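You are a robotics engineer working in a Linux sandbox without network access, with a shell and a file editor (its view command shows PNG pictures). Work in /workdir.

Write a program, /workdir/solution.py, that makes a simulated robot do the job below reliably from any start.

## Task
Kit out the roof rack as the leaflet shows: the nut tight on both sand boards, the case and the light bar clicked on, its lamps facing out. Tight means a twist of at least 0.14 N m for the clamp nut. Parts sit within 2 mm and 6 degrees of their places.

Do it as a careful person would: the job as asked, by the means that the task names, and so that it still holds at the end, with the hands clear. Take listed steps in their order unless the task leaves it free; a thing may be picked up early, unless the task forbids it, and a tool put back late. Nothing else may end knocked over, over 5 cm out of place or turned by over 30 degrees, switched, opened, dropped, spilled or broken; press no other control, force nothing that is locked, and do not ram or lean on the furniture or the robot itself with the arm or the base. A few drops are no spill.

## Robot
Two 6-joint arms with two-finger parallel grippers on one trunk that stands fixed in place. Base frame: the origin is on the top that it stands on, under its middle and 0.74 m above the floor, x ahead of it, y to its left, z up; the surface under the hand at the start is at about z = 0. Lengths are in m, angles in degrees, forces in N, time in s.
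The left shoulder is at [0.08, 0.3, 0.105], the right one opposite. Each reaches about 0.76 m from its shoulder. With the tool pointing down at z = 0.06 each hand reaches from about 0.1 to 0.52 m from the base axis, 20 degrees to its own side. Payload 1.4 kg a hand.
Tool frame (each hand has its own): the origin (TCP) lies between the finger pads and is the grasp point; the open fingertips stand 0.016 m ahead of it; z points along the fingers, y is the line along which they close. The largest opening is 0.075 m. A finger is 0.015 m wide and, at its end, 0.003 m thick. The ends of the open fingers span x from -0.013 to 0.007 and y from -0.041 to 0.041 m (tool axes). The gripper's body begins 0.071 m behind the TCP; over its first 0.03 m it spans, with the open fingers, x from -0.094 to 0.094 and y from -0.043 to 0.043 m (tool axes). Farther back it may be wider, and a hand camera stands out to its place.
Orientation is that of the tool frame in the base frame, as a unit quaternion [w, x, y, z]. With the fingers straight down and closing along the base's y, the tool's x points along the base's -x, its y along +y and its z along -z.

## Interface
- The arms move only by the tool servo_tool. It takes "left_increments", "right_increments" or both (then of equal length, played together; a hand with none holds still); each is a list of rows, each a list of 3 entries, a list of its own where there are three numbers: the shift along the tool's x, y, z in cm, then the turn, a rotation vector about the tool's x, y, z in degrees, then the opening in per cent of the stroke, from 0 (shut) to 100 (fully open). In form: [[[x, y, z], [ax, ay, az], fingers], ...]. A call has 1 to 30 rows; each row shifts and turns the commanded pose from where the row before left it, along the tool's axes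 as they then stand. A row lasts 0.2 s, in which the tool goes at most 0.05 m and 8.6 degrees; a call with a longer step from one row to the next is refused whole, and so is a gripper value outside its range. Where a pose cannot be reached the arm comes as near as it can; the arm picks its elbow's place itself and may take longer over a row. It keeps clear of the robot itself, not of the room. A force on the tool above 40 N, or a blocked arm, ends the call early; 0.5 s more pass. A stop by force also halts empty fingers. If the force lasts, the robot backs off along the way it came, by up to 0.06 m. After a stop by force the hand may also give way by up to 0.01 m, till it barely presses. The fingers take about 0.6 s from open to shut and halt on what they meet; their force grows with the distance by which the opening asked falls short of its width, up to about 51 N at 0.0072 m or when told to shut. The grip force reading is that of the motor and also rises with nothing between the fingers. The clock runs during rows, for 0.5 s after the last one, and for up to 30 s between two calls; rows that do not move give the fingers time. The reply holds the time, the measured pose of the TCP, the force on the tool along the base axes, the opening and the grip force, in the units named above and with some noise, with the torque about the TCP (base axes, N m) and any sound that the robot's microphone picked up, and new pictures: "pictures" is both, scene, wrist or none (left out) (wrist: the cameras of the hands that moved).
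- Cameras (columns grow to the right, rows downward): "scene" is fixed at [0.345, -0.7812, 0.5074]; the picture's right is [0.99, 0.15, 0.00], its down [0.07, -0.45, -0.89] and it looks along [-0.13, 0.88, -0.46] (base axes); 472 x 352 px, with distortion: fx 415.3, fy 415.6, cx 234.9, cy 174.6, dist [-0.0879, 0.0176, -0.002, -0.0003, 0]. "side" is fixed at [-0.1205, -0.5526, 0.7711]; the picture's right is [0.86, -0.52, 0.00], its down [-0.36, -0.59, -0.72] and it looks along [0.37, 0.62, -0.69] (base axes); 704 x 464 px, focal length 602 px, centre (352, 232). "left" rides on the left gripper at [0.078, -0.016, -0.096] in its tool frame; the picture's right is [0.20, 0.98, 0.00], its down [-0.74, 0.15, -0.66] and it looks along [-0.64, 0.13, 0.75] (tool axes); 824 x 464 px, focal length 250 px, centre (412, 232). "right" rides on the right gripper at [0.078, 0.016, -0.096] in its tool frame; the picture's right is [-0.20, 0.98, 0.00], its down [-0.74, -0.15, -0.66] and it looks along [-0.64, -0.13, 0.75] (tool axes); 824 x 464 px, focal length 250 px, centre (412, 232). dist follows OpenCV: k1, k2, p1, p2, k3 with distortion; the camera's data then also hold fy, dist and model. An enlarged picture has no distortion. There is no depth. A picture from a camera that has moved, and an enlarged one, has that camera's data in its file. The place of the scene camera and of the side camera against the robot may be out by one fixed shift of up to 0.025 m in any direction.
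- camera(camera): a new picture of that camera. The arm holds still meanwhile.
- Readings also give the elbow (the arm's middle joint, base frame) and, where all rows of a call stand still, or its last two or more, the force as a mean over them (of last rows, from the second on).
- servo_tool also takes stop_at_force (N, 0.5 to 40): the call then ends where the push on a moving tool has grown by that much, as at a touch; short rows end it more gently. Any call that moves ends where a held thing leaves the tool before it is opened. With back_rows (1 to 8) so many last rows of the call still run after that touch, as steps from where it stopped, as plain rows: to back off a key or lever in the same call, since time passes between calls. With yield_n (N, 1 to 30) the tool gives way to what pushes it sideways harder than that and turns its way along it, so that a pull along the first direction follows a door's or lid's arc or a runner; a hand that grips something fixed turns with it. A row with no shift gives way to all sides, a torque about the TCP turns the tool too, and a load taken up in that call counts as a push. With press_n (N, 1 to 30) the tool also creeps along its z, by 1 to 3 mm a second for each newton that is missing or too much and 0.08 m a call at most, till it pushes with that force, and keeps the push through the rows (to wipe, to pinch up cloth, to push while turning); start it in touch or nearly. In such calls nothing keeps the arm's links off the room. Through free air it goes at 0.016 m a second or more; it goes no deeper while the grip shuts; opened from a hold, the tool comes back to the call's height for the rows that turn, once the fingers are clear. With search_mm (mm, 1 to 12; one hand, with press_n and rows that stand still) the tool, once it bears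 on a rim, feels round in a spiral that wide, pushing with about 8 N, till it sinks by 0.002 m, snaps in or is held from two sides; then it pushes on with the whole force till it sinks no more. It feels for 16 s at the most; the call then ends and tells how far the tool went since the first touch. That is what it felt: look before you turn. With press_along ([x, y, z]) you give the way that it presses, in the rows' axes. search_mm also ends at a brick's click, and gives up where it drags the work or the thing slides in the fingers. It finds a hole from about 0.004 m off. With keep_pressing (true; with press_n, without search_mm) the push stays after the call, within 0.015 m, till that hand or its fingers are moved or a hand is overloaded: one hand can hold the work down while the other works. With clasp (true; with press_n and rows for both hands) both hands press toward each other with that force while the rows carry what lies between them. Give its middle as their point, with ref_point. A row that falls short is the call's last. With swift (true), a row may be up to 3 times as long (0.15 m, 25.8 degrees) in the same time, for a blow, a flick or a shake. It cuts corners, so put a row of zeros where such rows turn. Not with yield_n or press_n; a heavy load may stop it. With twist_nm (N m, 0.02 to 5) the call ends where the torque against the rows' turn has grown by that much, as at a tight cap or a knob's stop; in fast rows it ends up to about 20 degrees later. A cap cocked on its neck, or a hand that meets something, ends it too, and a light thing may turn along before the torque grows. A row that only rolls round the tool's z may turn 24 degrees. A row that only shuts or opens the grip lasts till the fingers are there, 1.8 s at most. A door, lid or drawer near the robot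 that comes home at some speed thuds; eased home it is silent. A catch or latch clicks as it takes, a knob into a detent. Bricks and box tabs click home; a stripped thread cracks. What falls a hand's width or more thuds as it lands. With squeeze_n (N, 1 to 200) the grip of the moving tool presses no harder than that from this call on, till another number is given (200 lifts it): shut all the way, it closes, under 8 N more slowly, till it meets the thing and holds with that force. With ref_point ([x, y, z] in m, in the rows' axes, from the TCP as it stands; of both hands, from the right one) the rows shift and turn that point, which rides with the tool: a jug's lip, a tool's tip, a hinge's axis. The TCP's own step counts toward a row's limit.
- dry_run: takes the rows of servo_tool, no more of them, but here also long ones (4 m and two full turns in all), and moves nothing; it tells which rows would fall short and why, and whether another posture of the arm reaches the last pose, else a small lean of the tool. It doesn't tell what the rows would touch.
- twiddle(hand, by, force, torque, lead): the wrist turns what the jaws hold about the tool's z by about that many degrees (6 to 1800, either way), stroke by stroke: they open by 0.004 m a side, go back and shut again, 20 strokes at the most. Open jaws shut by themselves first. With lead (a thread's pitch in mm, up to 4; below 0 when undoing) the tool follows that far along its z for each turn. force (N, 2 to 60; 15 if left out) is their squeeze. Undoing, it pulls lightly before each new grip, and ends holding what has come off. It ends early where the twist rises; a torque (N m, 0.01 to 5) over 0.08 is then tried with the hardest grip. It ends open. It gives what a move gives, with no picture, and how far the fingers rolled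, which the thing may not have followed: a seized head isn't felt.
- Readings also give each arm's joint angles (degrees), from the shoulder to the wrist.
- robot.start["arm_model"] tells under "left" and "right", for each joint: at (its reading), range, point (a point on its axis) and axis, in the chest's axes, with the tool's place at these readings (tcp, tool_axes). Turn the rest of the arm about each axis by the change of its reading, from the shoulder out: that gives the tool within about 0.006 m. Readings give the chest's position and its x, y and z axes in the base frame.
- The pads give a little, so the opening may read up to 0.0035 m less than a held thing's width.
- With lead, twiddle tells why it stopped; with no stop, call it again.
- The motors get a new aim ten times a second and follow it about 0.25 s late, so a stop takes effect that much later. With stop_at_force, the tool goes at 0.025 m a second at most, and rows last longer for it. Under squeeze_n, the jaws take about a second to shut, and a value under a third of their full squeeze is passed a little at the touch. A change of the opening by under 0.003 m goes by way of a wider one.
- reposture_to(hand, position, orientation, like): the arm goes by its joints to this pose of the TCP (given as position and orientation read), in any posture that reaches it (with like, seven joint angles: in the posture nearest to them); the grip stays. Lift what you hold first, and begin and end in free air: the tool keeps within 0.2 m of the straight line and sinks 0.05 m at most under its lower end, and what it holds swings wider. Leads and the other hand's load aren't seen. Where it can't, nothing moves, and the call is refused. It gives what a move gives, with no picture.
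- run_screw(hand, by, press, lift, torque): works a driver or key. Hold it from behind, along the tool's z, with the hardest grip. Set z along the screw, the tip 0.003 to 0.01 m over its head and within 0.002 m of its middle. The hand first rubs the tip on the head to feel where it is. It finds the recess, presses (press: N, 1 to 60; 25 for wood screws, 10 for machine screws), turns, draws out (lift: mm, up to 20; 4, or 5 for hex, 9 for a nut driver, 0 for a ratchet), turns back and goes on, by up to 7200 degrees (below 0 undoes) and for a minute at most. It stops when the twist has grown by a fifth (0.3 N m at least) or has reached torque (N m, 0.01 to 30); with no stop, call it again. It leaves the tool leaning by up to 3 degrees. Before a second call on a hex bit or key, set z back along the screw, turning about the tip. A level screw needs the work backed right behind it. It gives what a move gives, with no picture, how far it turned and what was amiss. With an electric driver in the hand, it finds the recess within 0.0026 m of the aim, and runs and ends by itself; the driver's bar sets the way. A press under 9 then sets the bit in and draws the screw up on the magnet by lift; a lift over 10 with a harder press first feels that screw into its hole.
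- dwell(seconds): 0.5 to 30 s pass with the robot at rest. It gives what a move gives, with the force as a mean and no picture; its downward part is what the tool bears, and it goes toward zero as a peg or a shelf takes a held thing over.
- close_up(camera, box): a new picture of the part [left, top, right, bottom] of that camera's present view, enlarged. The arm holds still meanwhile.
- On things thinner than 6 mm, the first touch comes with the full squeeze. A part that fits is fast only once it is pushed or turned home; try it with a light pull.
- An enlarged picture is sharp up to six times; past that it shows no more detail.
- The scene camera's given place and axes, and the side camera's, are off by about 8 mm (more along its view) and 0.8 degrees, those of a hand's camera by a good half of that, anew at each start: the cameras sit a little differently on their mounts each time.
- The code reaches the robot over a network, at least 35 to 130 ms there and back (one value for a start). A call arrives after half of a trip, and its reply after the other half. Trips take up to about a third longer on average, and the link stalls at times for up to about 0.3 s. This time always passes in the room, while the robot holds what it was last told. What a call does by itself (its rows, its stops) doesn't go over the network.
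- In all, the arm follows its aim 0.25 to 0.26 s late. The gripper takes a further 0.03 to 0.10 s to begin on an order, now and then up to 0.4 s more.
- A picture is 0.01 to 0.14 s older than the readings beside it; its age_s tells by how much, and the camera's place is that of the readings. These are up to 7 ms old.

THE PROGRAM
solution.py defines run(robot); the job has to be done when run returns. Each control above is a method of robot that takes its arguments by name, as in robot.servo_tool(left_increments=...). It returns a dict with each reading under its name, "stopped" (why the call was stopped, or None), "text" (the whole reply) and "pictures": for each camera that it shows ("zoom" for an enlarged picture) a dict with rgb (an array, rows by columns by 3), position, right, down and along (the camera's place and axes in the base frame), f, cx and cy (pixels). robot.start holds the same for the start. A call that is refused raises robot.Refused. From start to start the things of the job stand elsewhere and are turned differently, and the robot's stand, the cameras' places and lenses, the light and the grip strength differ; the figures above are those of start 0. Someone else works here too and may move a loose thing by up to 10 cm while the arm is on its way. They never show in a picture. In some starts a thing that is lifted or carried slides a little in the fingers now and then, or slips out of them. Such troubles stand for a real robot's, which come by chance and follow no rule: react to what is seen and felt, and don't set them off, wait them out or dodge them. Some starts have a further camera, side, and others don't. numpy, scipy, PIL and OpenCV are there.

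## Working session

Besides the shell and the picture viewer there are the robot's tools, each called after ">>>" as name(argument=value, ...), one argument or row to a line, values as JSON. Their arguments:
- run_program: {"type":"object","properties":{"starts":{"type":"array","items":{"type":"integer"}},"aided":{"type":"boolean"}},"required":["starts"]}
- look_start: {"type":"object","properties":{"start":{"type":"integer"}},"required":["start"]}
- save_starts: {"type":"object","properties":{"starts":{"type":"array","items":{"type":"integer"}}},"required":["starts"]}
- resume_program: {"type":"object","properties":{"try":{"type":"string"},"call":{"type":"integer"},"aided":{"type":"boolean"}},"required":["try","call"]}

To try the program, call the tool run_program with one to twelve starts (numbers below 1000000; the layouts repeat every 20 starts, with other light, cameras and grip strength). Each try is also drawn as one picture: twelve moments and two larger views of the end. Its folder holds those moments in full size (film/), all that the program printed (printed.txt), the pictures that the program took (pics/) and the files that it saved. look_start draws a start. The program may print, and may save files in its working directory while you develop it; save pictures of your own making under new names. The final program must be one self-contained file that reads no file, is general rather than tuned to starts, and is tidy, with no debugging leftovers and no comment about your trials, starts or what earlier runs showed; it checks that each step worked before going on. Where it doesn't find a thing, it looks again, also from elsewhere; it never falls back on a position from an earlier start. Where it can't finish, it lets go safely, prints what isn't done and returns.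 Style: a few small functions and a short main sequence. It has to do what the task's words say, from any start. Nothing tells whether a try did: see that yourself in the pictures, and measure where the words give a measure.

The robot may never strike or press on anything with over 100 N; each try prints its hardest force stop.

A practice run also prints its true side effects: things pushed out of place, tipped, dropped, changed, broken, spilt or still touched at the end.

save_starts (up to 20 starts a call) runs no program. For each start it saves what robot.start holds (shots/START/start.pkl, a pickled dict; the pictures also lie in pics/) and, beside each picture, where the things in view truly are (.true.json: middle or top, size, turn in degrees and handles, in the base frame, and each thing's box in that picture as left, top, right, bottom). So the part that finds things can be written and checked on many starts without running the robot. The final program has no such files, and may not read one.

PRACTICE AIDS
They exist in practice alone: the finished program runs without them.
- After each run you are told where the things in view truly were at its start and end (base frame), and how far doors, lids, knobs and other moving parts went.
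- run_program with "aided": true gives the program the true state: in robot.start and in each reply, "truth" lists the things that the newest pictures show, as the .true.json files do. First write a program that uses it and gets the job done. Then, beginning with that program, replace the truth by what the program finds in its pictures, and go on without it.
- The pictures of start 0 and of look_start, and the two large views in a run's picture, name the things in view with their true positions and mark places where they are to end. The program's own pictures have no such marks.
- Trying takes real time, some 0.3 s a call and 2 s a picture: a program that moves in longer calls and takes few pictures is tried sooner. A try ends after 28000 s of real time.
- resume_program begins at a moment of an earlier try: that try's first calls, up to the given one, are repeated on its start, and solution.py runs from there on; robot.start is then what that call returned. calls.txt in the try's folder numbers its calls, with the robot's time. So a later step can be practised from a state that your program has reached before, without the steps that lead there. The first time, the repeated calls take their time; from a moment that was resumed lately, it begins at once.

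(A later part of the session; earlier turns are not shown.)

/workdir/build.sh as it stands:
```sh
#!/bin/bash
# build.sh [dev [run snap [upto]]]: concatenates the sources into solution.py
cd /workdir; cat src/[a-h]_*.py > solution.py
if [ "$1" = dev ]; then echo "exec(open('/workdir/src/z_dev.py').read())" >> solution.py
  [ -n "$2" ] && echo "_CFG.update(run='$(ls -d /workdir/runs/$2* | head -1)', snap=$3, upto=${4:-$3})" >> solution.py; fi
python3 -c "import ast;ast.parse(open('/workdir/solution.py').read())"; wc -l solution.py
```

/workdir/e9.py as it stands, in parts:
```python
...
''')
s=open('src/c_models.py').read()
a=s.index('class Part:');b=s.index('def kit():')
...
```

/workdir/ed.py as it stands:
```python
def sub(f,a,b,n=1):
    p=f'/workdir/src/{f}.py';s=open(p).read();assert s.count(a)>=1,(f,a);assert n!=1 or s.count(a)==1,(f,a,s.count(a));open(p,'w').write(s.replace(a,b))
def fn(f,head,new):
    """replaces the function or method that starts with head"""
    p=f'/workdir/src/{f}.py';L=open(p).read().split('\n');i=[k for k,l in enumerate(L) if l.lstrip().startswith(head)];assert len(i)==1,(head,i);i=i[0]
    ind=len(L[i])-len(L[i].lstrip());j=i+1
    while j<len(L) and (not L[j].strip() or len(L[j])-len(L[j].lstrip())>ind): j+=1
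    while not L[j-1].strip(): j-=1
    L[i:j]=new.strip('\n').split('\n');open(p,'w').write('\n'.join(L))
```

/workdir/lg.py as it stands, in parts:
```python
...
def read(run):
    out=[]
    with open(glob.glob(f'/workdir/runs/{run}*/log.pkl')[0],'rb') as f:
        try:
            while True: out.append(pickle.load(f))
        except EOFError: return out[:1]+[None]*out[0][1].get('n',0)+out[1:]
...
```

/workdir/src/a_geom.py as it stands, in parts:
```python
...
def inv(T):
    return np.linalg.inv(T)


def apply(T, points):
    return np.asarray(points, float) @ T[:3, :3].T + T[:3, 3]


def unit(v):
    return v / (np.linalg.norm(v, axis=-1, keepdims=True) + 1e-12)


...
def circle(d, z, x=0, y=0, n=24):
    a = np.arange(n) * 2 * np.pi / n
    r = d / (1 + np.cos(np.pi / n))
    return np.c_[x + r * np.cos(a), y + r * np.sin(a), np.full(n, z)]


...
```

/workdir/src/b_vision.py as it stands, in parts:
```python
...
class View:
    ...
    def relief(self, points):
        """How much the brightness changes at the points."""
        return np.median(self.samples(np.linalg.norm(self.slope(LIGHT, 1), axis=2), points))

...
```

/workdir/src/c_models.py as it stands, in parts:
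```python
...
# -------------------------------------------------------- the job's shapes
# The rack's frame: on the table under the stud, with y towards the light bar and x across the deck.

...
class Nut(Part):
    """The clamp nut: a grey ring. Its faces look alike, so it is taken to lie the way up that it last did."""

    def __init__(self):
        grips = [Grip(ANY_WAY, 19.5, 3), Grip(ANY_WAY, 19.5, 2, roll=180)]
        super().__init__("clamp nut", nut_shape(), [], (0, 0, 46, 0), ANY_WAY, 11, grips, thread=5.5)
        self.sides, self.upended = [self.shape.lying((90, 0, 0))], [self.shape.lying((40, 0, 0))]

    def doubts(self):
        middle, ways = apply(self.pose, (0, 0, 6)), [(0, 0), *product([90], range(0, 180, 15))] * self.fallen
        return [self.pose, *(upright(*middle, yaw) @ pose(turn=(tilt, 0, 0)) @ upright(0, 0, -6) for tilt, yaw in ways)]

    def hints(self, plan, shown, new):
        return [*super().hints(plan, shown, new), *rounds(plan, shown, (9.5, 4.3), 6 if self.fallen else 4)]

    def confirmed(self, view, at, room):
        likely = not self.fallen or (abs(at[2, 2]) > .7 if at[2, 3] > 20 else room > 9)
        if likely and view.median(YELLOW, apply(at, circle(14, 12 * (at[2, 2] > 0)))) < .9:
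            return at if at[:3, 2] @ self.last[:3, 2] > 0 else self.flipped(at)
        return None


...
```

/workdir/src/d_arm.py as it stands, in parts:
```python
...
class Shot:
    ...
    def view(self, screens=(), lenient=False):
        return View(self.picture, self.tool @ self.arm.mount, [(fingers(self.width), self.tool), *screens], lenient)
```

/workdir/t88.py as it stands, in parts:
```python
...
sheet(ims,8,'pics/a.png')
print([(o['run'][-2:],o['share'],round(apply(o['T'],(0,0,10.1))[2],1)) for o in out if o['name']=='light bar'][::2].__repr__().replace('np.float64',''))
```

```bash
cd /workdir && python3 - <<'E'
from ed import *
sub('c_models','''        likely = not self.fallen or (abs(at[2, 2]) > .7 if at[2, 3] > 20 else room > 9)
''','''        flat, eye = abs(at[2, 2]) > .7, apply(inv(at), view.camera[:3, 3])
        if at[2, 3] > 20 or not self.fallen:
            likely = flat
        elif flat or view.f < 500:
            likely = room > 9
        else:
            likely = view.relief(apply(at, self.KNURL[self.KNURL[:, :2] @ unit(eye[:2]) > 6])) > .14
''')
sub('c_models','''the way up that it last did."""
''','''the way up that it last did."""

    KNURL = np.vstack([circle(19.5, z, n=60) for z in (4, 6, 8)])
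''')
E
for s in 62 63 64 65 70 72 73 74 76; do echo "== $s"; awk '/DROPPED light/{f=1} f' runs/040_start$s/log.txt | grep -h "FOUND\|DRAG\|  ! \|PLAN.*'" | grep -v "drop " | sed 's/array//g; s/np.float64//g; s/  */ /g; s/|[0-9]*s\]//; s/light bar//; s/\.[0-9]*\([] ,]\)/\1/g; s/\(PLAN\|DRAG\) *\[[^]]*\]/\1/; s/[(),]//g; s/  */ /g; s/TRUTH .[0-9]*/T/' | cut -c1-90 | head -14; done
```

```text
== 62
[451 FOUND [382 81 2 -65 59 -66] tilt 82 T [375 107 11] -172 180]
[451 DRAG -9 'left' [386 82 28 -0 -0 -82] [-29 -3 0 ]
[475 FOUND [371 97 7 65 73 75] tilt 89 T [368 110 8] -171 90]
[475 DRAG -18 'left' [382 98 32 -0 -0 -77 ] [29 3 0 ]
[493 FOUND [402 106 8 64 74 75] tilt 89 T [397 119 8] -171 90]
[493 DRAG -12 'left' [404 107 33 -0 -0 -82] [-29 -4 0 ]
[515 FOUND [400 107 3 -3 -8 97] tilt 8 T [383 118 11] 9 0]
[515 PLAN 18 'right' [ -4 0 25 0 -22 0 ] [246 119 30 0 0 -1]
[531 ! travel the slipped out of the fingers
[531 ! seat the slipped out of the fingers
[543 FOUND [390 71 7 -56 -89 85] tilt 93 T [366 76 8] -154 90]
[543 DRAG -21 'left' [380 66 31 -0 -0 -81 ] [ 12 -27 0 ]
== 63
[493 FOUND [435 189 1 13 2 -74] tilt 13 T [430 183 11] -164 0]
[493 PLAN 23 'left' [ -2 0 25 0 -12 0 ] [332 131 30 0 0 1]
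== 64
[444 FOUND [417 192 -2 -0 0 10] tilt 0 T [420 183 11] -81 0]
[444 PLAN 22 'left' [-0 0 24 0 -0 0 ] [330 132 30 0 0 1]
== 65
[394 FOUND [ 338 -167 29 -0 -46 -173] tilt 30 T [ 387 -181 37] 137 90]
[394 PLAN 15 'left' [ 2 -0 25 18 -0 179 ] [338 -48 0 0 0 60]
[399 ! pick the is no longer there
[412 FOUND [ 383 -167 37 84 21 20] tilt 87 T [ 387 -181 37] 137 90]
[412 DRAG -9 'right' [ 385 -170 63 0 -0 26] [-13 26 0 ]
[437 FOUND [ 383 -166 37 87 25 25] tilt 90 T [ 387 -179 37] 138 90]
[437 DRAG -12 'right' [ 385 -170 62 0 -0 32 ] [-16 25 0 ]
[550 FOUND [264 73 17 -91 -0 -0] tilt 91 T [ 388 -177 37] 130 90]
[550 DRAG -9 'left' [264 75 41 0 -0 0] [ 0 -30 0 ]
[577 FOUND [291 75 14 -93 0 2 ] tilt 93 T [ 388 -177 37] 130 90]
[577 DRAG -12 'left' [291 79 38 0 -0 1] [ 0 -30 0 ]
== 70
[282 FOUND [374 200 7 88 -5 -7] tilt 88 T [369 184 8] 80 90]
[282 DRAG -9 'left' [373 197 32 -0 -0 -8] [ 4 29 0 ]
[309 FOUND [375 206 6 90 -6 -7] tilt 91 T [370 189 8] 80 90]
[309 DRAG -12 'left' [374 201 31 -0 -0 -9] [ 4 29 0 ]
[325 FOUND [380 242 6 90 -6 -7] tilt 90 T [376 224 8] 81 90]
[325 DRAG -15 'left' [380 240 31 -0 -0 -8] [ 4 29 0 ]
[342 FOUND [379 243 5 87 -5 -7] tilt 87 T [376 225 8] 81 90]
[342 DRAG -18 'left' [379 239 30 -0 -0 -8] [ 4 29 0 ]
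[360 FOUND [381 249 6 90 -6 -7 ] tilt 91 T [377 231 8] 81 90]
[360 DRAG -18 'left' [380 238 30 -0 -0 -10] [ -4 -29 0 ]
== 72
[385 FOUND [361 286 7 87 3 1] tilt 88 T [368 278 8] 105 90]
[385 DRAG -9 'left' [361 283 32 0 -0 2] [-1 30 0 ]
[403 FOUND [361 289 7 87 2 0] tilt 87 T [367 280 8] 92 90]
[403 DRAG -12 'left' [361 284 32 0 -0 1 ] [-1 30 0]
[422 FOUND [361 294 7 90 1 0] tilt 90 T [367 286 8] 92 90]
[422 DRAG -15 'left' [361 292 32 0 -0 1] [-0 30 0 ]
[439 FOUND [361 294 -1 0 0 2] tilt 0 T [367 296 11] -87 0]
[439 PLAN 26 'left' [-0 0 24 0 -0 0 ] [325 223 30 0 0 -0]
== 73
[654 FOUND [380 64 33 -1 -6 179] tilt 4 T [470 172 8] 37 90]
[654 PLAN 17 'left' [ 2 -0 25 18 -0 179 ] [410 132 0 0 0 60]
[657 ! pick the is no longer there
[667 FOUND [481 179 4 84 -31 -34] tilt 89 T [470 172 8] 37 90]
[667 DRAG -9 'left' [478 176 29 -0 -0 -42] [20 22 0 ]
[691 FOUND [478 179 -0 5 0 -44] tilt 5 T [474 179 11] -133 0]
[691 PLAN 23 'left' [ -2 0 25 0 -12 0 ] [336 24 30 0 0 -0]
[707 ! travel the slipped out of the fingers
[707 ! seat the slipped out of the fingers
[713 FOUND [471 195 -5 0 0 -48] tilt 1 T [467 196 11] -138 0]
[713 PLAN 22 'left' [ -4 0 25 0 -22 0 ] [336 24 30 0 0 -0]
[766 ! seat the left arm was stopped: stopped in row 7 left hand: the force on the tool pa
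[782 FOUND [195 59 -0 -0 -0 -60] tilt 0 T [189 61 11] -150 0]
[782 PLAN 23 'left' [-0 0 24 0 -0 0 ] [336 24 30 0 0 -0]
== 74
[500 FOUND [ 300 116 31 0 1 -101] tilt 2 T [299 112 40] 168 0]
[500 PLAN 25 'left' [-0 0 24 0 -0 0 ] [281 129 30 0 0 0]
== 76
[306 FOUND [339 -31 31 -1 29 174] tilt 19 T [324 -40 37] 99 90]
[306 PLAN 15 'left' [ 0 -0 24 0 -0 180 ] [338 96 0 0 0 120]
[310 ! pick the is no longer there
[319 FOUND [335 -38 38 89 -2 -3] tilt 90 T [324 -40 37] 99 90]
[319 DRAG -9 'right' [334 -42 63 -0 -0 -3] [ 1 29 0 ]
[343 FOUND [334 -49 33 3 0 -3] tilt 4 T [324 -35 42] -92 27]
[343 PLAN 23 'right' [ -2 0 25 0 -12 0 ] [341 -33 30 0 0 -1]
```

```bash
cd /workdir && ./build.sh && wc -l solution.py && awk 'length>125' solution.py | head; grep -n "open(\|exec(\|pickle\|truth\|imwrite" solution.py | head; python -c "import ast;ast.parse(open('solution.py').read())"; python -m pyflakes solution.py 2>/dev/null | head
```

```text
1641 solution.py
1641 solution.py
```

```bash
cd /workdir && sed -n 1,560p solution.py
```

```text
from collections import namedtuple
from functools import cache, cached_property
from itertools import islice, product, takewhile

import cv2
import numpy as np
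from scipy.optimize import least_squares
from scipy.spatial.transform import Rotation

# Lengths are in mm and angles in degrees. A pose is a 4 x 4 matrix.

# ---------------------------------------------------------------- geometry


def pose(shift=(0, 0, 0), turn=(0, 0, 0)):
    T = np.eye(4)
    T[:3, :3], T[:3, 3] = cv2.Rodrigues(np.radians(turn))[0], shift
    return T


def rigid(axes, metres):
    T = np.eye(4)
    T[:3, :3], T[:3, 3] = Rotation.from_matrix(axes).as_matrix(), np.multiply(metres, 1000)
    return T


def upright(x, y, z=0, yaw=0):
    return pose((x, y, z), (0, 0, yaw))


def twist(T):
    """The shift and the turn of a pose, as six numbers."""
    return np.r_[T[:3, 3], np.degrees(Rotation.from_matrix(T[:3, :3]).as_rotvec())]


def inv(T):
    return np.linalg.inv(T)


def apply(T, points):
    return np.asarray(points, float) @ T[:3, :3].T + T[:3, 3]


def unit(v):
    return v / (np.linalg.norm(v, axis=-1, keepdims=True) + 1e-12)


def dot(a, b):
    return (a * b).sum(-1)


def yaw_of(T):
    return np.degrees(np.arctan2(T[1, 0], T[0, 0]))


def tilt_of(T):
    return np.degrees(np.arccos(np.clip(T[2, 2], -1, 1)))


def levelled(T):
    """The pose with a slight tilt taken out, so that one of its axes is plumb."""
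    axis = T[:3, np.abs(T[2, :3]).argmax()]
    turn = np.degrees(np.cross(axis * np.sign(axis[2]), (0, 0, 1)))
    return pose(T[:3, 3], turn) @ pose(-T[:3, 3]) @ T if np.linalg.norm(turn) < 7 else T


def apart(A, B):
    return np.linalg.norm(A[:2, 3] - B[:2, 3])


def off(T, goal):
    """How far a pose is from a goal: sideways, in height, and in its turn."""
    miss = twist(inv(goal) @ T)
    return np.array([np.hypot(*miss[:2]), abs(miss[2]), np.linalg.norm(miss[3:])])


def wrap(angle, period=360):
    return (angle + period / 2) % period - period / 2


def rect(w, l, z, x=0, y=0):
    return np.array([(x + i * w / 2, y + j * l / 2, z) for i, j in ((-1, -1), (1, -1), (1, 1), (-1, 1))])


def panel(w, low, high, x, y):
    return np.array([(x - w / 2, y, low), (x + w / 2, y, low), (x + w / 2, y, high), (x - w / 2, y, high)])


def circle(d, z, x=0, y=0, n=24):
    a = np.arange(n) * 2 * np.pi / n
    r = d / (1 + np.cos(np.pi / n))
    return np.c_[x + r * np.cos(a), y + r * np.sin(a), np.full(n, z)]


# ------------------------------------------------------------ shape models

# A tone tells how the logarithm of red, green and blue rises into a surface.
LIGHT, DARK = (.4, .4, .4), (-.4, -.4, -.4)
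RED, GREEN, BLUE, YELLOW, ORANGE = (1, -.5, -.5), (-1, 2, -1), (-1, 0, 1), (1, 1, -2), (1, -1, 0)
ANY = (0, 0, 0)


class Shape:
    """Convex solids, which hide things, and points along the edges that a camera can find."""

    def __init__(self, spacing=2.0):
        self.spacing = spacing
        self.solids, self.rings, self.rows = [], [], np.zeros((0, 17))

    def edge(self, a, b, face, other, tone, radius=0, owner=-1):
        n = max(1, int(np.linalg.norm(b - a) / self.spacing + .37))
        points = a + np.outer((np.arange(n) + .5) / n, b - a)
        rest = np.r_[unit(b - a), face, other, tone, radius, owner]
        self.rows = np.vstack([self.rows, np.c_[points, np.tile(rest, (n, 1))]])

    def solid(self, rings, tone=None, radius=0):
        """A solid through a stack of rings, grown by a radius; with a tone, its outline is sought."""
        rings = np.array(rings, float)
        middle, after = rings.mean((0, 1)), np.roll(rings, -1, 1)
        sides = unit(np.cross(after[1:] - rings[:-1], rings[1:] - after[:-1]))
        sides *= np.sign(dot(sides, rings[1:] - middle))[..., None]
        caps = [unit(np.cross(r, np.roll(r, -1, 0)).sum(0)) for r in (rings[0], rings[-1])]
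        caps = [c * np.sign(c @ (r[0] - middle)) for c, r in zip(caps, (rings[0], rings[-1]))]
        bands = [np.broadcast_to(caps[0], sides[0].shape), *sides, np.broadcast_to(caps[1], sides[0].shape)]
        for i, j in np.ndindex(rings.shape[:2]) if tone else ():
            style = tone, radius, len(self.solids)
            self.edge(rings[i, j], after[i, j], bands[i][j], bands[i + 1][j], *style)
            if i:
                self.edge(rings[i - 1, j], rings[i, j], bands[i][j - 1], bands[i][j], *style)
        normals, corners = np.vstack([*sides, caps]), rings.reshape(-1, 3)
        self.solids.append((normals, (normals @ corners.T).max(1) + radius, tone))
        self.rings.append(rings + radius * np.sign(rings - middle))
        return self

    def box(self, w, l, low, high, tone=None, radius=0, x=0, y=0):
        w, l = w - 2 * radius, l - 2 * radius
        return self.solid([rect(w, l, low + radius, x, y), rect(w, l, high - radius, x, y)], tone, radius)

    def post(self, d, low, high, tone=None, x=0, y=0, n=24):
        return self.solid([circle(d, low, x, y, n), circle(d, high, x, y, n)], tone)

    def patch(self, ring, tone, face=(0, 0, 1)):
        """The border of a flat patch on a face."""
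        for a, b in zip(ring, np.roll(ring, -1, 0)):
            out = unit(np.cross(b - a, face))
            self.edge(a, b, face, out * np.sign(out @ (a - ring.mean(0))), tone)
        return self

    def hoop(self, d, z, way, tone):
        """The upper (way 1) or lower (way -1) border of a band round a post."""
        ring = circle(d, z)
        for a, b in zip(ring, np.roll(ring, -1, 0)):
            self.edge(a, b, unit((a + b) * (1, 1, 0)), (0, 0, way), tone)
        return self

    @cached_property
    def skin(self):
        """Points all over the sides of the solids."""
        points = []
        for rings in self.rings:
            step = max(6, np.ptp(rings) / 14)
            for low, high in zip(rings, rings[1:]):
                for ring in np.linspace(low, high, 2 + int(np.abs(high - low).max() / step)):
                    points += [np.linspace(a, b, 1 + int(np.abs(b - a).max() / step), endpoint=False)
                               for a, b in zip(ring, np.roll(ring, -1, 0))]
        return np.vstack(points)

    @cached_property
    def bounds(self):
        corners = np.vstack([rings.reshape(-1, 3) for rings in self.rings])
        return np.array([corners.min(0), corners.max(0)])

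    @cached_property
    def crate(self):
        """One solid round the whole shape."""
        return np.vstack([-np.eye(3), np.eye(3)]), np.r_[-self.bounds[0], self.bounds[1]], None

    def lying(self, turn):
        """The pose in which the shape lies on z = 0 after a turn, with its middle over the origin."""
        skin = apply(pose(turn=turn), self.skin)
        return pose(-np.r_[skin.mean(0)[:2], skin[:, 2].min()], turn)

    def distances(self, points, most=40):
        """How near the points come to each of the solids; below zero inside."""
        points = points[((points > self.bounds[0] - most) & (points < self.bounds[1] + most)).all(1)]
        return [(points @ normals.T - offsets).max(1).min(initial=most) for normals, offsets, _ in self.solids]

    def distance(self, points):
        return min(self.distances(points))


def entry(solid, eye, points, margin=0):
    """Where the rays from the eye enter a solid, as a share of the way to the points."""
    normals, offsets, _ = solid
    rate = normals @ (points - eye).T
    share = (offsets + margin - normals @ eye)[:, None] / np.where(rate == 0, 1e-9, rate)
    enter, leave = np.where(rate < 0, share, 0).max(0), np.where(rate < 0, np.inf, share).min(0)
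    return np.where(enter < leave, enter, np.inf)


# ------------------------------------------------------------------ vision

CELL = 2
TABLE_GRID = np.stack(np.broadcast_arrays(*np.ogrid[-130:680:CELL, -660:660:CELL], 15.), -1)
Fit = namedtuple("Fit", "pose share support seen")


class View:
    """A picture, the pose of its camera, and the shapes (with poses) that may hide things in it.

    In a lenient view an edge of the wrong tone counts too, though for less."""

    def __init__(self, picture, camera, screens=(), lenient=False):
        self.rgb = cv2.GaussianBlur(picture["rgb"].astype(np.float32), (0, 0), .6)
        self.log = np.log(self.rgb + 10)
        self.f, self.centre = float(picture["f"]), np.array([picture["cx"], picture["cy"]]) - .5
        self.size = np.array(self.rgb.shape[1::-1])
        self.camera, self.screens, self.lenient, self.slopes = camera, list(screens), lenient, {}

    def pixels(self, points):
        c = apply(inv(self.camera), points)
        return c[..., :2] / np.maximum(c[..., 2:], 1) * self.f + self.centre

    def shows(self, pixels, border=3):
        return ((pixels > border) & (pixels < self.size - 1 - border)).all(-1)

    def hidden(self, points, margin=1.5, tones=None):
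        """Which points lie behind a screen or, if their tone is red, in front of a red one."""
        hidden = np.zeros(len(points), bool)
        for shape, T in self.screens:
            eye, local = apply(inv(T), self.camera[:3, 3]), apply(inv(T), points)
            near = np.flatnonzero(np.isfinite(entry(shape.crate, eye, local, margin)))
            for solid in shape.solids if len(near) else ():
                hidden[near] |= entry(solid, eye, local[near], margin) < 1
                if tones is not None and solid[2] == RED:
                    hidden |= np.isfinite(entry(solid, eye, local)) & np.equal(tones, RED).all(-1)
        return hidden

    def samples(self, levels, points):
        return cv2.remap(levels, np.float32([self.pixels(points)]), None, cv2.INTER_LINEAR)[0]

    def median(self, tone, points):
        """The level of a tone at the points."""
        return np.median(self.samples(self.log, points) @ tone)

    def relief(self, points):
        """How much the brightness changes at the points."""
        return np.median(self.samples(np.linalg.norm(self.slope(LIGHT, 1), axis=2), points))

    def slope(self, tone, blur):
        """The way in which a tone rises across the blurred picture; a sharp rise counts little more than a clear one."""
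        if (tone, blur) not in self.slopes:
            level = cv2.GaussianBlur(self.log @ np.float32(tone if any(tone) else LIGHT), (0, 0), blur)
            down, right = np.gradient(level * 2.5 * blur)
            self.slopes[tone, blur] = np.dstack([right, down]) / (np.hypot(right, down) + .2)[..., None]
        return self.slopes[tone, blur]

    def from_above(self, grid=TABLE_GRID):
        """The picture laid out on a grid, and the cells that it shows well."""
        pixels, coarse = self.pixels(grid), grid[1::3, 1::3]
        shown = self.shows(pixels[1::3, 1::3], 6) & (unit(coarse - self.camera[:3, 3])[..., 2] < -.5)
        shown[shown] = ~self.hidden(coarse[shown], 4, RED)
        plan = cv2.remap(self.log, np.float32(pixels), None, cv2.INTER_LINEAR, borderMode=cv2.BORDER_REPLICATE)
        return plan, shown.repeat(3, 0).repeat(3, 1)


def blobs(levels, shown, width, count):
    """The table's spots, narrower than the width, whose level stands out most: each as a pose along its length."""
    level, window = cv2.GaussianBlur(np.float32(levels), (0, 0), 1), np.ones((width // CELL | 1,) * 2)
    rise = np.where(shown, level - cv2.dilate(cv2.erode(np.where(shown, level, 99), window), window), 0)
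    for _ in range(count):
        peak = rise.argmax()
        if rise.flat[peak] < .15:
            return
        labels = cv2.connectedComponents(np.uint8(rise > .6 * rise.flat[peak]))[1]
        blob = labels == labels.flat[peak]
        rise[cv2.dilate(np.uint8(blob), np.ones((9, 9))) > 0] = 0
        (x, y), sides, yaw = cv2.minAreaRect(np.float32(TABLE_GRID[blob][:, :2]))
        yield upright(x, y, 0, yaw + 90 * (sides[1] > sides[0])), max(sides) + CELL


def strips(votes, length, width, count):
    """The table's spots at which a rectangle covers the most votes: each as a pose along its length."""
    levels, cells = [], TABLE_GRID[:61, :61] - TABLE_GRID[30, 30]
    for yaw in range(0, 180, 10):
        inside = (np.abs(apply(upright(0, 0, 0, -yaw), cells)[..., :2]) < (length / 2, width / 2)).all(-1)
        levels.append(cv2.filter2D(np.float32(votes), -1, inside / inside.sum()))
    level, yaws = np.max(levels, 0), 10 * np.argmax(levels, 0)
    for _ in range(count):
        x, y, _ = TABLE_GRID.reshape(-1, 3)[level.argmax()]
        if level.max() > .25:
            yield upright(x, y, 0, yaws.flat[level.argmax()])
        level[np.hypot(TABLE_GRID[..., 0] - x, TABLE_GRID[..., 1] - y) < 25] = 0


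def rounds(plan, shown, radii, count):
    """The table's spots round which edges run at each of the radii."""
    slope = (np.dstack(np.gradient(plan.mean(2))) @ (1, 1j)) ** 2
    slope /= np.abs(slope) + .0015
    ray, level = np.indices((15, 15)).transpose(1, 2, 0) @ (CELL, CELL * 1j) - CELL * (7 + 7j), shown
    for radius in radii:
        band = np.exp(-.5 * (np.abs(ray) - radius) ** 2)
        ring = band / band.sum() * np.exp(2j * np.angle(ray))
        level = np.minimum(level, cv2.filter2D(slope.real, -1, ring.real) + cv2.filter2D(slope.imag, -1, ring.imag))
    for _ in range(count):
        x, y, _ = TABLE_GRID.reshape(-1, 3)[level.argmax()]
        level[np.hypot(TABLE_GRID[..., 0] - x, TABLE_GRID[..., 1] - y) < 15] = 0
        yield upright(x, y)


class Outline:
    """The points of a shape's edges that a view shows with the shape at pose T."""

    def __init__(self, view, shape, T):
        eye, rows = apply(inv(T), view.camera[:3, 3]), shape.rows
        front, other = (dot(rows[:, :3] - eye, rows[:, k:k + 3]) < 0 for k in (6, 9))
        index = np.flatnonzero(np.where(rows[:, 16] < 0, front, front != other))
        point, along, face, other, tone, radius, owner = np.split(rows[index], [3, 6, 9, 12, 15, 16], 1)
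        across = np.cross(along, unit(point - eye))
        out = unit(across) * np.sign(dot(across, other + face * (owner >= 0)))[:, None]
        point = point + radius * out
        probe = point + .5 * np.where(owner < 0, face, out)
        keep = np.ones(len(point), bool)
        for i, solid in enumerate(shape.solids):
            share = entry(solid, eye, probe)
            alike = (owner[:, 0] >= 0) & (solid[2] is None or (tone == solid[2]).all(1))
            keep &= (owner[:, 0] == i) | (share > 1) & ~(alike & np.isfinite(share))
        whole = keep.sum()
        keep &= view.shows(view.pixels(apply(T, point))) & ~view.hidden(apply(T, probe), tones=tone)
        self.view, self.index, self.tone, self.seen = view, index[keep], tone[keep], keep.sum() / max(whole, 1)
        self.point, self.out = apply(T, point[keep]), out[keep] @ T[:3, :3].T
        flat = self.out @ view.camera[:3, :2]
        self.pixel, self.normal = view.pixels(self.point), unit(flat)
        self.gain = view.f / apply(inv(view.camera), self.point)[:, 2] / np.linalg.norm(flat, axis=1)
        self.weight = np.linalg.norm(across[keep], axis=1) ** 2

    def slopes(self, frame):
        """How far each point moves along its normal, in pixels, with shifts and turns in a frame."""
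        point, out = apply(inv(frame), self.point), self.out @ frame[:3, :3]
        return self.gain[:, None] * np.c_[out, np.radians(np.cross(point, out))]

    def crossings(self, reach):
        """Along each point's normal: the offsets of the picture's edges, and how well each suits."""
        steps, side = np.arange(-reach - 2, reach + 3), self.normal[:, ::-1] * (1, -1)
        grid = self.pixel[:, None] + steps[:, None] * self.normal[:, None]
        rgb = np.mean([cv2.remap(self.view.rgb, np.float32(grid + k * side[:, None]), None, cv2.INTER_LINEAR,
                                 borderMode=cv2.BORDER_REPLICATE) for k in (-1.5, 0, 1.5)], 0)
        sharp = np.linalg.norm(rgb[:, 2:] - rgb[:, :-2], axis=2)
        before, here, after = sharp[:, :-2], sharp[:, 1:-1], sharp[:, 2:]
        rise = np.log(rgb[:, :-4] + 10) - np.log(rgb[:, 4:] + 10)
        step, contrast = dot(rise, self.tone[:, None]), np.abs(rise).mean(2) * 2
        step = np.where(self.tone.any(1)[:, None], np.maximum(step, np.minimum(contrast, .13 * self.view.lenient)), contrast)
        suit = np.maximum(step - .04, 0) / (np.abs(step) + .2) * ((here >= before) & (here > after))
        return steps[2:-2] + np.clip((after - before) / (4 * here - 2 * before - 2 * after + 1e-6), -.5, .5), suit


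def search(view, shape, T, spread, frame, tries=400):
    """Of many poses spread round T in a frame, the one whose outline best follows the blurred picture."""
    line = Outline(view, shape, T)
    if len(line.point) < 8:
        return T, 0
    few = np.arange(0, len(line.point), 1 + len(line.point) // 120)
    points, tones, normals, weights = apply(inv(frame), line.point[few]), line.tone[few], line.normal[few], line.weight[few]
    span = min(np.median(np.linalg.norm(line.slopes(frame) * spread, axis=1)) / 2.5, np.ptp(line.pixel) / 8)
    random, best, sight = np.random.default_rng(0), np.zeros((1, 6)), inv(view.camera) @ frame
    for shrink in (1, .4, .15):
        moves = np.vstack([best, best[random.integers(len(best), size=tries)]
                           + random.normal(size=(tries, 6)) * spread * shrink])
        turns = sight[:3, :3] @ Rotation.from_rotvec(np.radians(moves[:, 3:])).as_matrix()
        x, y, z = np.float32(turns.swapaxes(0, 1) @ points.T + apply(sight, moves[:, :3]).T[..., None])
        u, v = (c * (view.f / np.maximum(z, 1)) + float(centre) for c, centre in zip((x, y), view.centre))
        blur, score = 2 ** round(np.log2(np.clip(span * shrink ** .6, 1, 8))), 0
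        for tone in {tuple(t) for t in tones}:
            own = (tones == tone).all(1)
            slope = cv2.remap(view.slope(tone, blur), u[:, own], v[:, own], cv2.INTER_NEAREST)
            step = -slope[..., 0] * normals[own, 0] - slope[..., 1] * normals[own, 1]
            score = score + (step if any(tone) else np.abs(step)) @ weights[own]
        score = score / weights.sum() - .004 * ((moves / spread) ** 2).sum(1)
        best = moves[np.argsort(-score)[:8]]
    return frame @ pose(best[0, :3], best[0, 3:]) @ inv(frame) @ T, score.max()


def refine(view, shape, T, prior, spread, frame, reaches=(8, 4, 2)):
    """Fits a pose to a view's edges, held to the prior by its spread in a frame.

    The fit tells the share of the seen outline that lies on fitting edges, how many points do, and how much is seen."""
    firmness = np.diag(1 / np.square(spread))
    for reach in reaches:
        line = Outline(view, shape, T)
        if len(line.point) < 8:
            return Fit(T, 0, 0, 0)
        J, (offsets, suit) = line.slopes(frame), line.crossings(reach + 1)
        move, strayed, each = np.zeros(6), twist(inv(frame) @ T @ inv(prior) @ frame), np.arange(len(J))
        for width in reach * np.array([.8, .6, .45, .35, .3]):
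            misses = offsets - (J @ move)[:, None]
            best = (suit * np.exp(-.5 * (misses / (width + .5)) ** 2)).argmax(1)
            miss, found = misses[each, best], suit[each, best]
            w = line.weight * found / (1 + (miss / width) ** 2) ** 2 / (1 + width ** 2)
            move += np.linalg.solve(J.T * w @ J + firmness, J.T @ (w * miss) - firmness @ (strayed + move))
        T = frame @ pose(move[:3], move[3:]) @ inv(frame) @ T
    support = line.weight @ ((np.abs(miss) < np.maximum(1.2, line.gain / 4)) & (found > .15))
    return Fit(T, support / line.weight.sum(), support, line.seen)


def match(view, shape, guesses, spread, frame=None, tries=1000, restarts=0):
    """The best fit of a shape near any of the guesses; the spread counts in a frame, or about the guess.

    While no fit is good, it starts again from scattered poses."""
    starts, random, spread = [], np.random.default_rng(0), np.array(spread)
    for guess in guesses:
        about = upright(*guess[:3, 3]) if frame is None else frame
        starts.append((*search(view, shape, guess, spread, about, tries), guess, about))
    starts.sort(key=lambda start: -start[1])
    best = max((refine(view, shape, T, guess, spread, about) for T, _, guess, about in starts[:3]), key=evidence)
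    for k in range(restarts):
        _, _, guess, about = starts[k % len(starts)]
        if k < len(starts):
            fit = refine(view, shape, guess, guess, spread, about, (4, 3, 2))
        elif best.share < max(.93 - k / 60, .76):
            T = about @ pose(*(random.normal(size=6) * spread * min(k / 20, 1.3)).reshape(2, 3)) @ inv(about) @ guess
            T = search(view, shape, T, spread / 4, about, 100)[0] if k % 2 else T
            fit = refine(view, shape, T, guess, spread, about, (12, 6, 3, 2))
        best = max(best, fit, key=evidence)
    return best


def evidence(fit):
    """The points on fitting edges less those that are not."""
    return fit.support * (2 - 1 / max(fit.share, .01))


# ------------------------------------------------------- the robot's shapes


@cache
def fingers(width):
    shape = Shape()
    for side in (1, -1):
        rings = [[(x, side * (width / 2 + y), z) for x, y in ((6, inner), (6, outer), (back, thin), (back, inner))]
                 for z, back, inner, outer, thin in ((15.7, -6, 0, 2.8, 2), (-10.2, -28.7, .75, 7.4, 3),
                                                     (-71, -84.3, 4.8, 32.9, 6))]
        shape.solid(rings[:2], DARK).solid(rings[1:], DARK)
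    shape.rows = shape.rows[shape.rows[:, 2] > -40]
    return shape.box(100, 100, -130, -71, x=-25)


WRIST = (Shape().box(110, 92, -101, -68, x=-39).box(10, 92, -70, -56, x=-89).post(165, -240, -135, x=-44, n=12)
         .solid([rect(30, 60, -92, 77), rect(44, 60, -120, 82)]))
TRUNK = (Shape().post(100, 0, 40, n=12).post(76, 0, 100, n=12).solid([circle(50, 90, n=8), circle(56, 500, -150, n=8)])
         .solid([circle(84, 0, 60, 300, 12), circle(112, 150, 60, 300, 12)])
         .solid([circle(84, 0, 60, -300, 12), circle(112, 150, 60, -300, 12)]))

# -------------------------------------------------------- the job's shapes
# The rack's frame: on the table under the stud, with y towards the light bar and x across the deck.

DECK = 30
WELLS = (24.2, 42.2, -8, -114), (24.2, 42.2, 36, -114), (39.2, 51.2, 78, -56)
RING = 90, -118
PEGS = (77.8, 3.2), (77.8, 47.3), (0, 91.8), (84.2, 91.8)


def rack_shape(slats):
    shape = Shape(2.5)
    for w, l, x, y in WELLS:
        shape.patch(rect(w, l, 39.6, x, y), LIGHT).patch(rect(w - 6.2, l - 6.2, 38, x, y), DARK)
        shape.box(w, l, DECK, 37.5, x=x, y=y)
    shape.patch(circle(21.4, 41.5, *RING), LIGHT).patch(circle(14.7, 39.9, *RING), DARK)
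    shape.post(21.5, DECK, 38, None, *RING, 8)
    for y, top, spot in ((-38, 48, 2.6), (0, 57, 4.1), (38, 48, 2.6)):
        shape.patch(rect(23.8, 11.9, 34, 0, y), LIGHT).box(25, 13, DECK, 33.9, y=y)
        shape.patch(circle(spot, top, 0, y, 8), LIGHT).post(7, 34, top - 1, y=y, n=8)
    for x, y in PEGS:
        shape.patch(circle(3.2, 33.8, x, y, 8), LIGHT)
    for x, y in product((-34.1, 118), (-156.2, 116.2)):
        shape.patch(circle(6.8, 10.3, x, y, 12), BLUE)
    shape.spacing = 8
    for x in 42 + 11.39 * np.arange(-6, 7) if slats else ():
        for side in (1, -1):
            ends = np.array([(x + 1.22 * side, y, 29.4) for y in (-135, 95)])
            shape.edge(*ends, (0, 0, 1), (side, 0, 0), DARK)
    shape.spacing = 4
    shape.box(163.6, 254, 25.7, 28.5, DARK, x=42, y=-19.3).box(175.3, 288.2, .4, 8.3, YELLOW, x=41.9, y=-20)
    shape.box(150, 240, 8, 26, x=42, y=-20).box(162, 5, 38, 43, x=42, y=-143.5)
    return shape.box(5, 215, 38, 43, x=-36.5, y=-38).box(5, 215, 38, 43, x=120.5, y=-38)


def board_shape():
    shape = Shape().box(112, 32, .6, 5.6, RED, .5)
    for x, (z, side) in product((-38, 0, 38), ((5.55, 1), (.65, -1))):
        shape.patch(circle(7, z, x, 0, 12), DARK, (0, 0, side))
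    return shape


def nut_shape():
    shape = Shape(1.5).solid([circle(19.55, .6), circle(19.55, 11.2)], ANY)
    for z, side in ((12, 1), (0, -1)):
        shape.patch(circle(18.8, z), ANY, (0, 0, side)).patch(circle(8.7, z, n=16), ANY, (0, 0, side))
    return shape


def bar_shape():
    """Its glossy ends mirror the table, so its length is taken from its top and its stripe."""
    shape = Shape(3).box(127.6, 15.5, 0, 20.2, DARK)
    shape.patch(rect(128, 15, 20.2), DARK).patch(rect(122.2, 5.25, 20.9, 0, 5.7), YELLOW)
    y, z, along, owner = shape.rows[:, [1, 2, 3, 16]].T
    lengthwise = (np.abs(along) > .9) & ((owner == 0) & ((y < 0) | (z < 1)) | (z > 20.5))
    ends = shape.rows[(np.abs(along) < .1) & (owner < 0)]
    shape.rows = np.vstack([shape.rows[lengthwise], ends, ends[ends[:, 2] > 20.5].repeat(4, 0)])
    return shape.box(122, 2, 6, 17, y=8)


def toppled_bar_shape():
    shape = Shape(3).box(127.6, 15.5, 0, 20.2, DARK).box(122.2, 5.25, 20.2, 21.1, YELLOW, y=5.7)
    for x in np.linspace(-54, 54, 10):
        shape.patch(apply(pose((x, 8.1, 12), (90, 0, 0)), circle(10.6, 0, n=10)), YELLOW, (0, 1, 0))
    return shape


def case_shape():
    shape = Shape().box(70.1, 44.1, 0, 22, YELLOW, .8).box(71.9, 45.8, 22, 30.5, YELLOW, 2.7)
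    for x, y in product((-20, 20), (-23, 23)):
        shape.patch(panel(6, 15.4, 27.6, x, y), DARK, (0, np.sign(y), 0))
    return shape


def cool_box_shape():
    shape = Shape(1.5).box(43.7, 31.3, .2, 27, BLUE, 1.8).box(45, 33, 25.4, 32.3, LIGHT, 2)
    for x, y in product((-11, 11), (-16.7, 16.7)):
        shape.patch(panel(5.9, 20.1, 28.4, x, y), DARK, (0, np.sign(y), 0))
    return shape


def can_shape(tone):
    side = (-15.75, 1.4), (15.75, 1.4), (15.75, 33.3), (7.15, 38.7), (-15.75, 38.7)
    shape = Shape(1.5).solid([[(x, y, z) for x, z in side] for y in (-6.9, 6.9)], tone, 1.4)
    cap = [apply(pose((14.9, 0, 40.9), (0, 33, 0)), circle(6.8, z, n=16)) for z in (-4.7, 0)]
    return shape.box(22, 15, 39, 47.5, x=-5).solid(cap, DARK)


def extinguisher_shape():
    shape = Shape(1.5).solid([circle(d, z) for d, z in ((13, 0), (14, .7), (14, 30.1), (12.2, 34), (6, 36.5))], RED)
    shape.rows = shape.rows[np.abs(shape.rows[:, 2] - 20) > 7.5]
    shape.hoop(14, 14.2, 1, RED).hoop(14, 25.9, -1, RED).post(5.6, 35, 41.5, n=8)
    return shape.box(9.7, 2.2, 43.2, 44.6, DARK, x=2)


def leaflet_shape():
    face = np.array([(0, -210, 1), (0, 210, 1), (134, 210, 265), (134, -210, 265)])
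    shape = Shape(8).solid([rect(190, 416, 0, 97), rect(2, 416, 260, 135)])
    return shape.patch(face, LIGHT, unit(np.array([-265, 0, 134])))


RACK_ROUGH, RACK, LEAFLET = rack_shape(False), rack_shape(True), leaflet_shape()
BOARD_REST = Shape().box(136, 64, -14, -11).box(8, 64, -11, 0, x=-21).box(8, 64, -11, 0, x=21)
Grip = namedtuple("Grip", "yaws width height along merit roll", defaults=(0, 0, 0))
ANY_WAY, SIDES, ENDS = range(0, 360, 30), (0, 180), (90, 270)


class Part:
    """A part of the kit. In its own frame it stands on z = 0 with its length along x.
```

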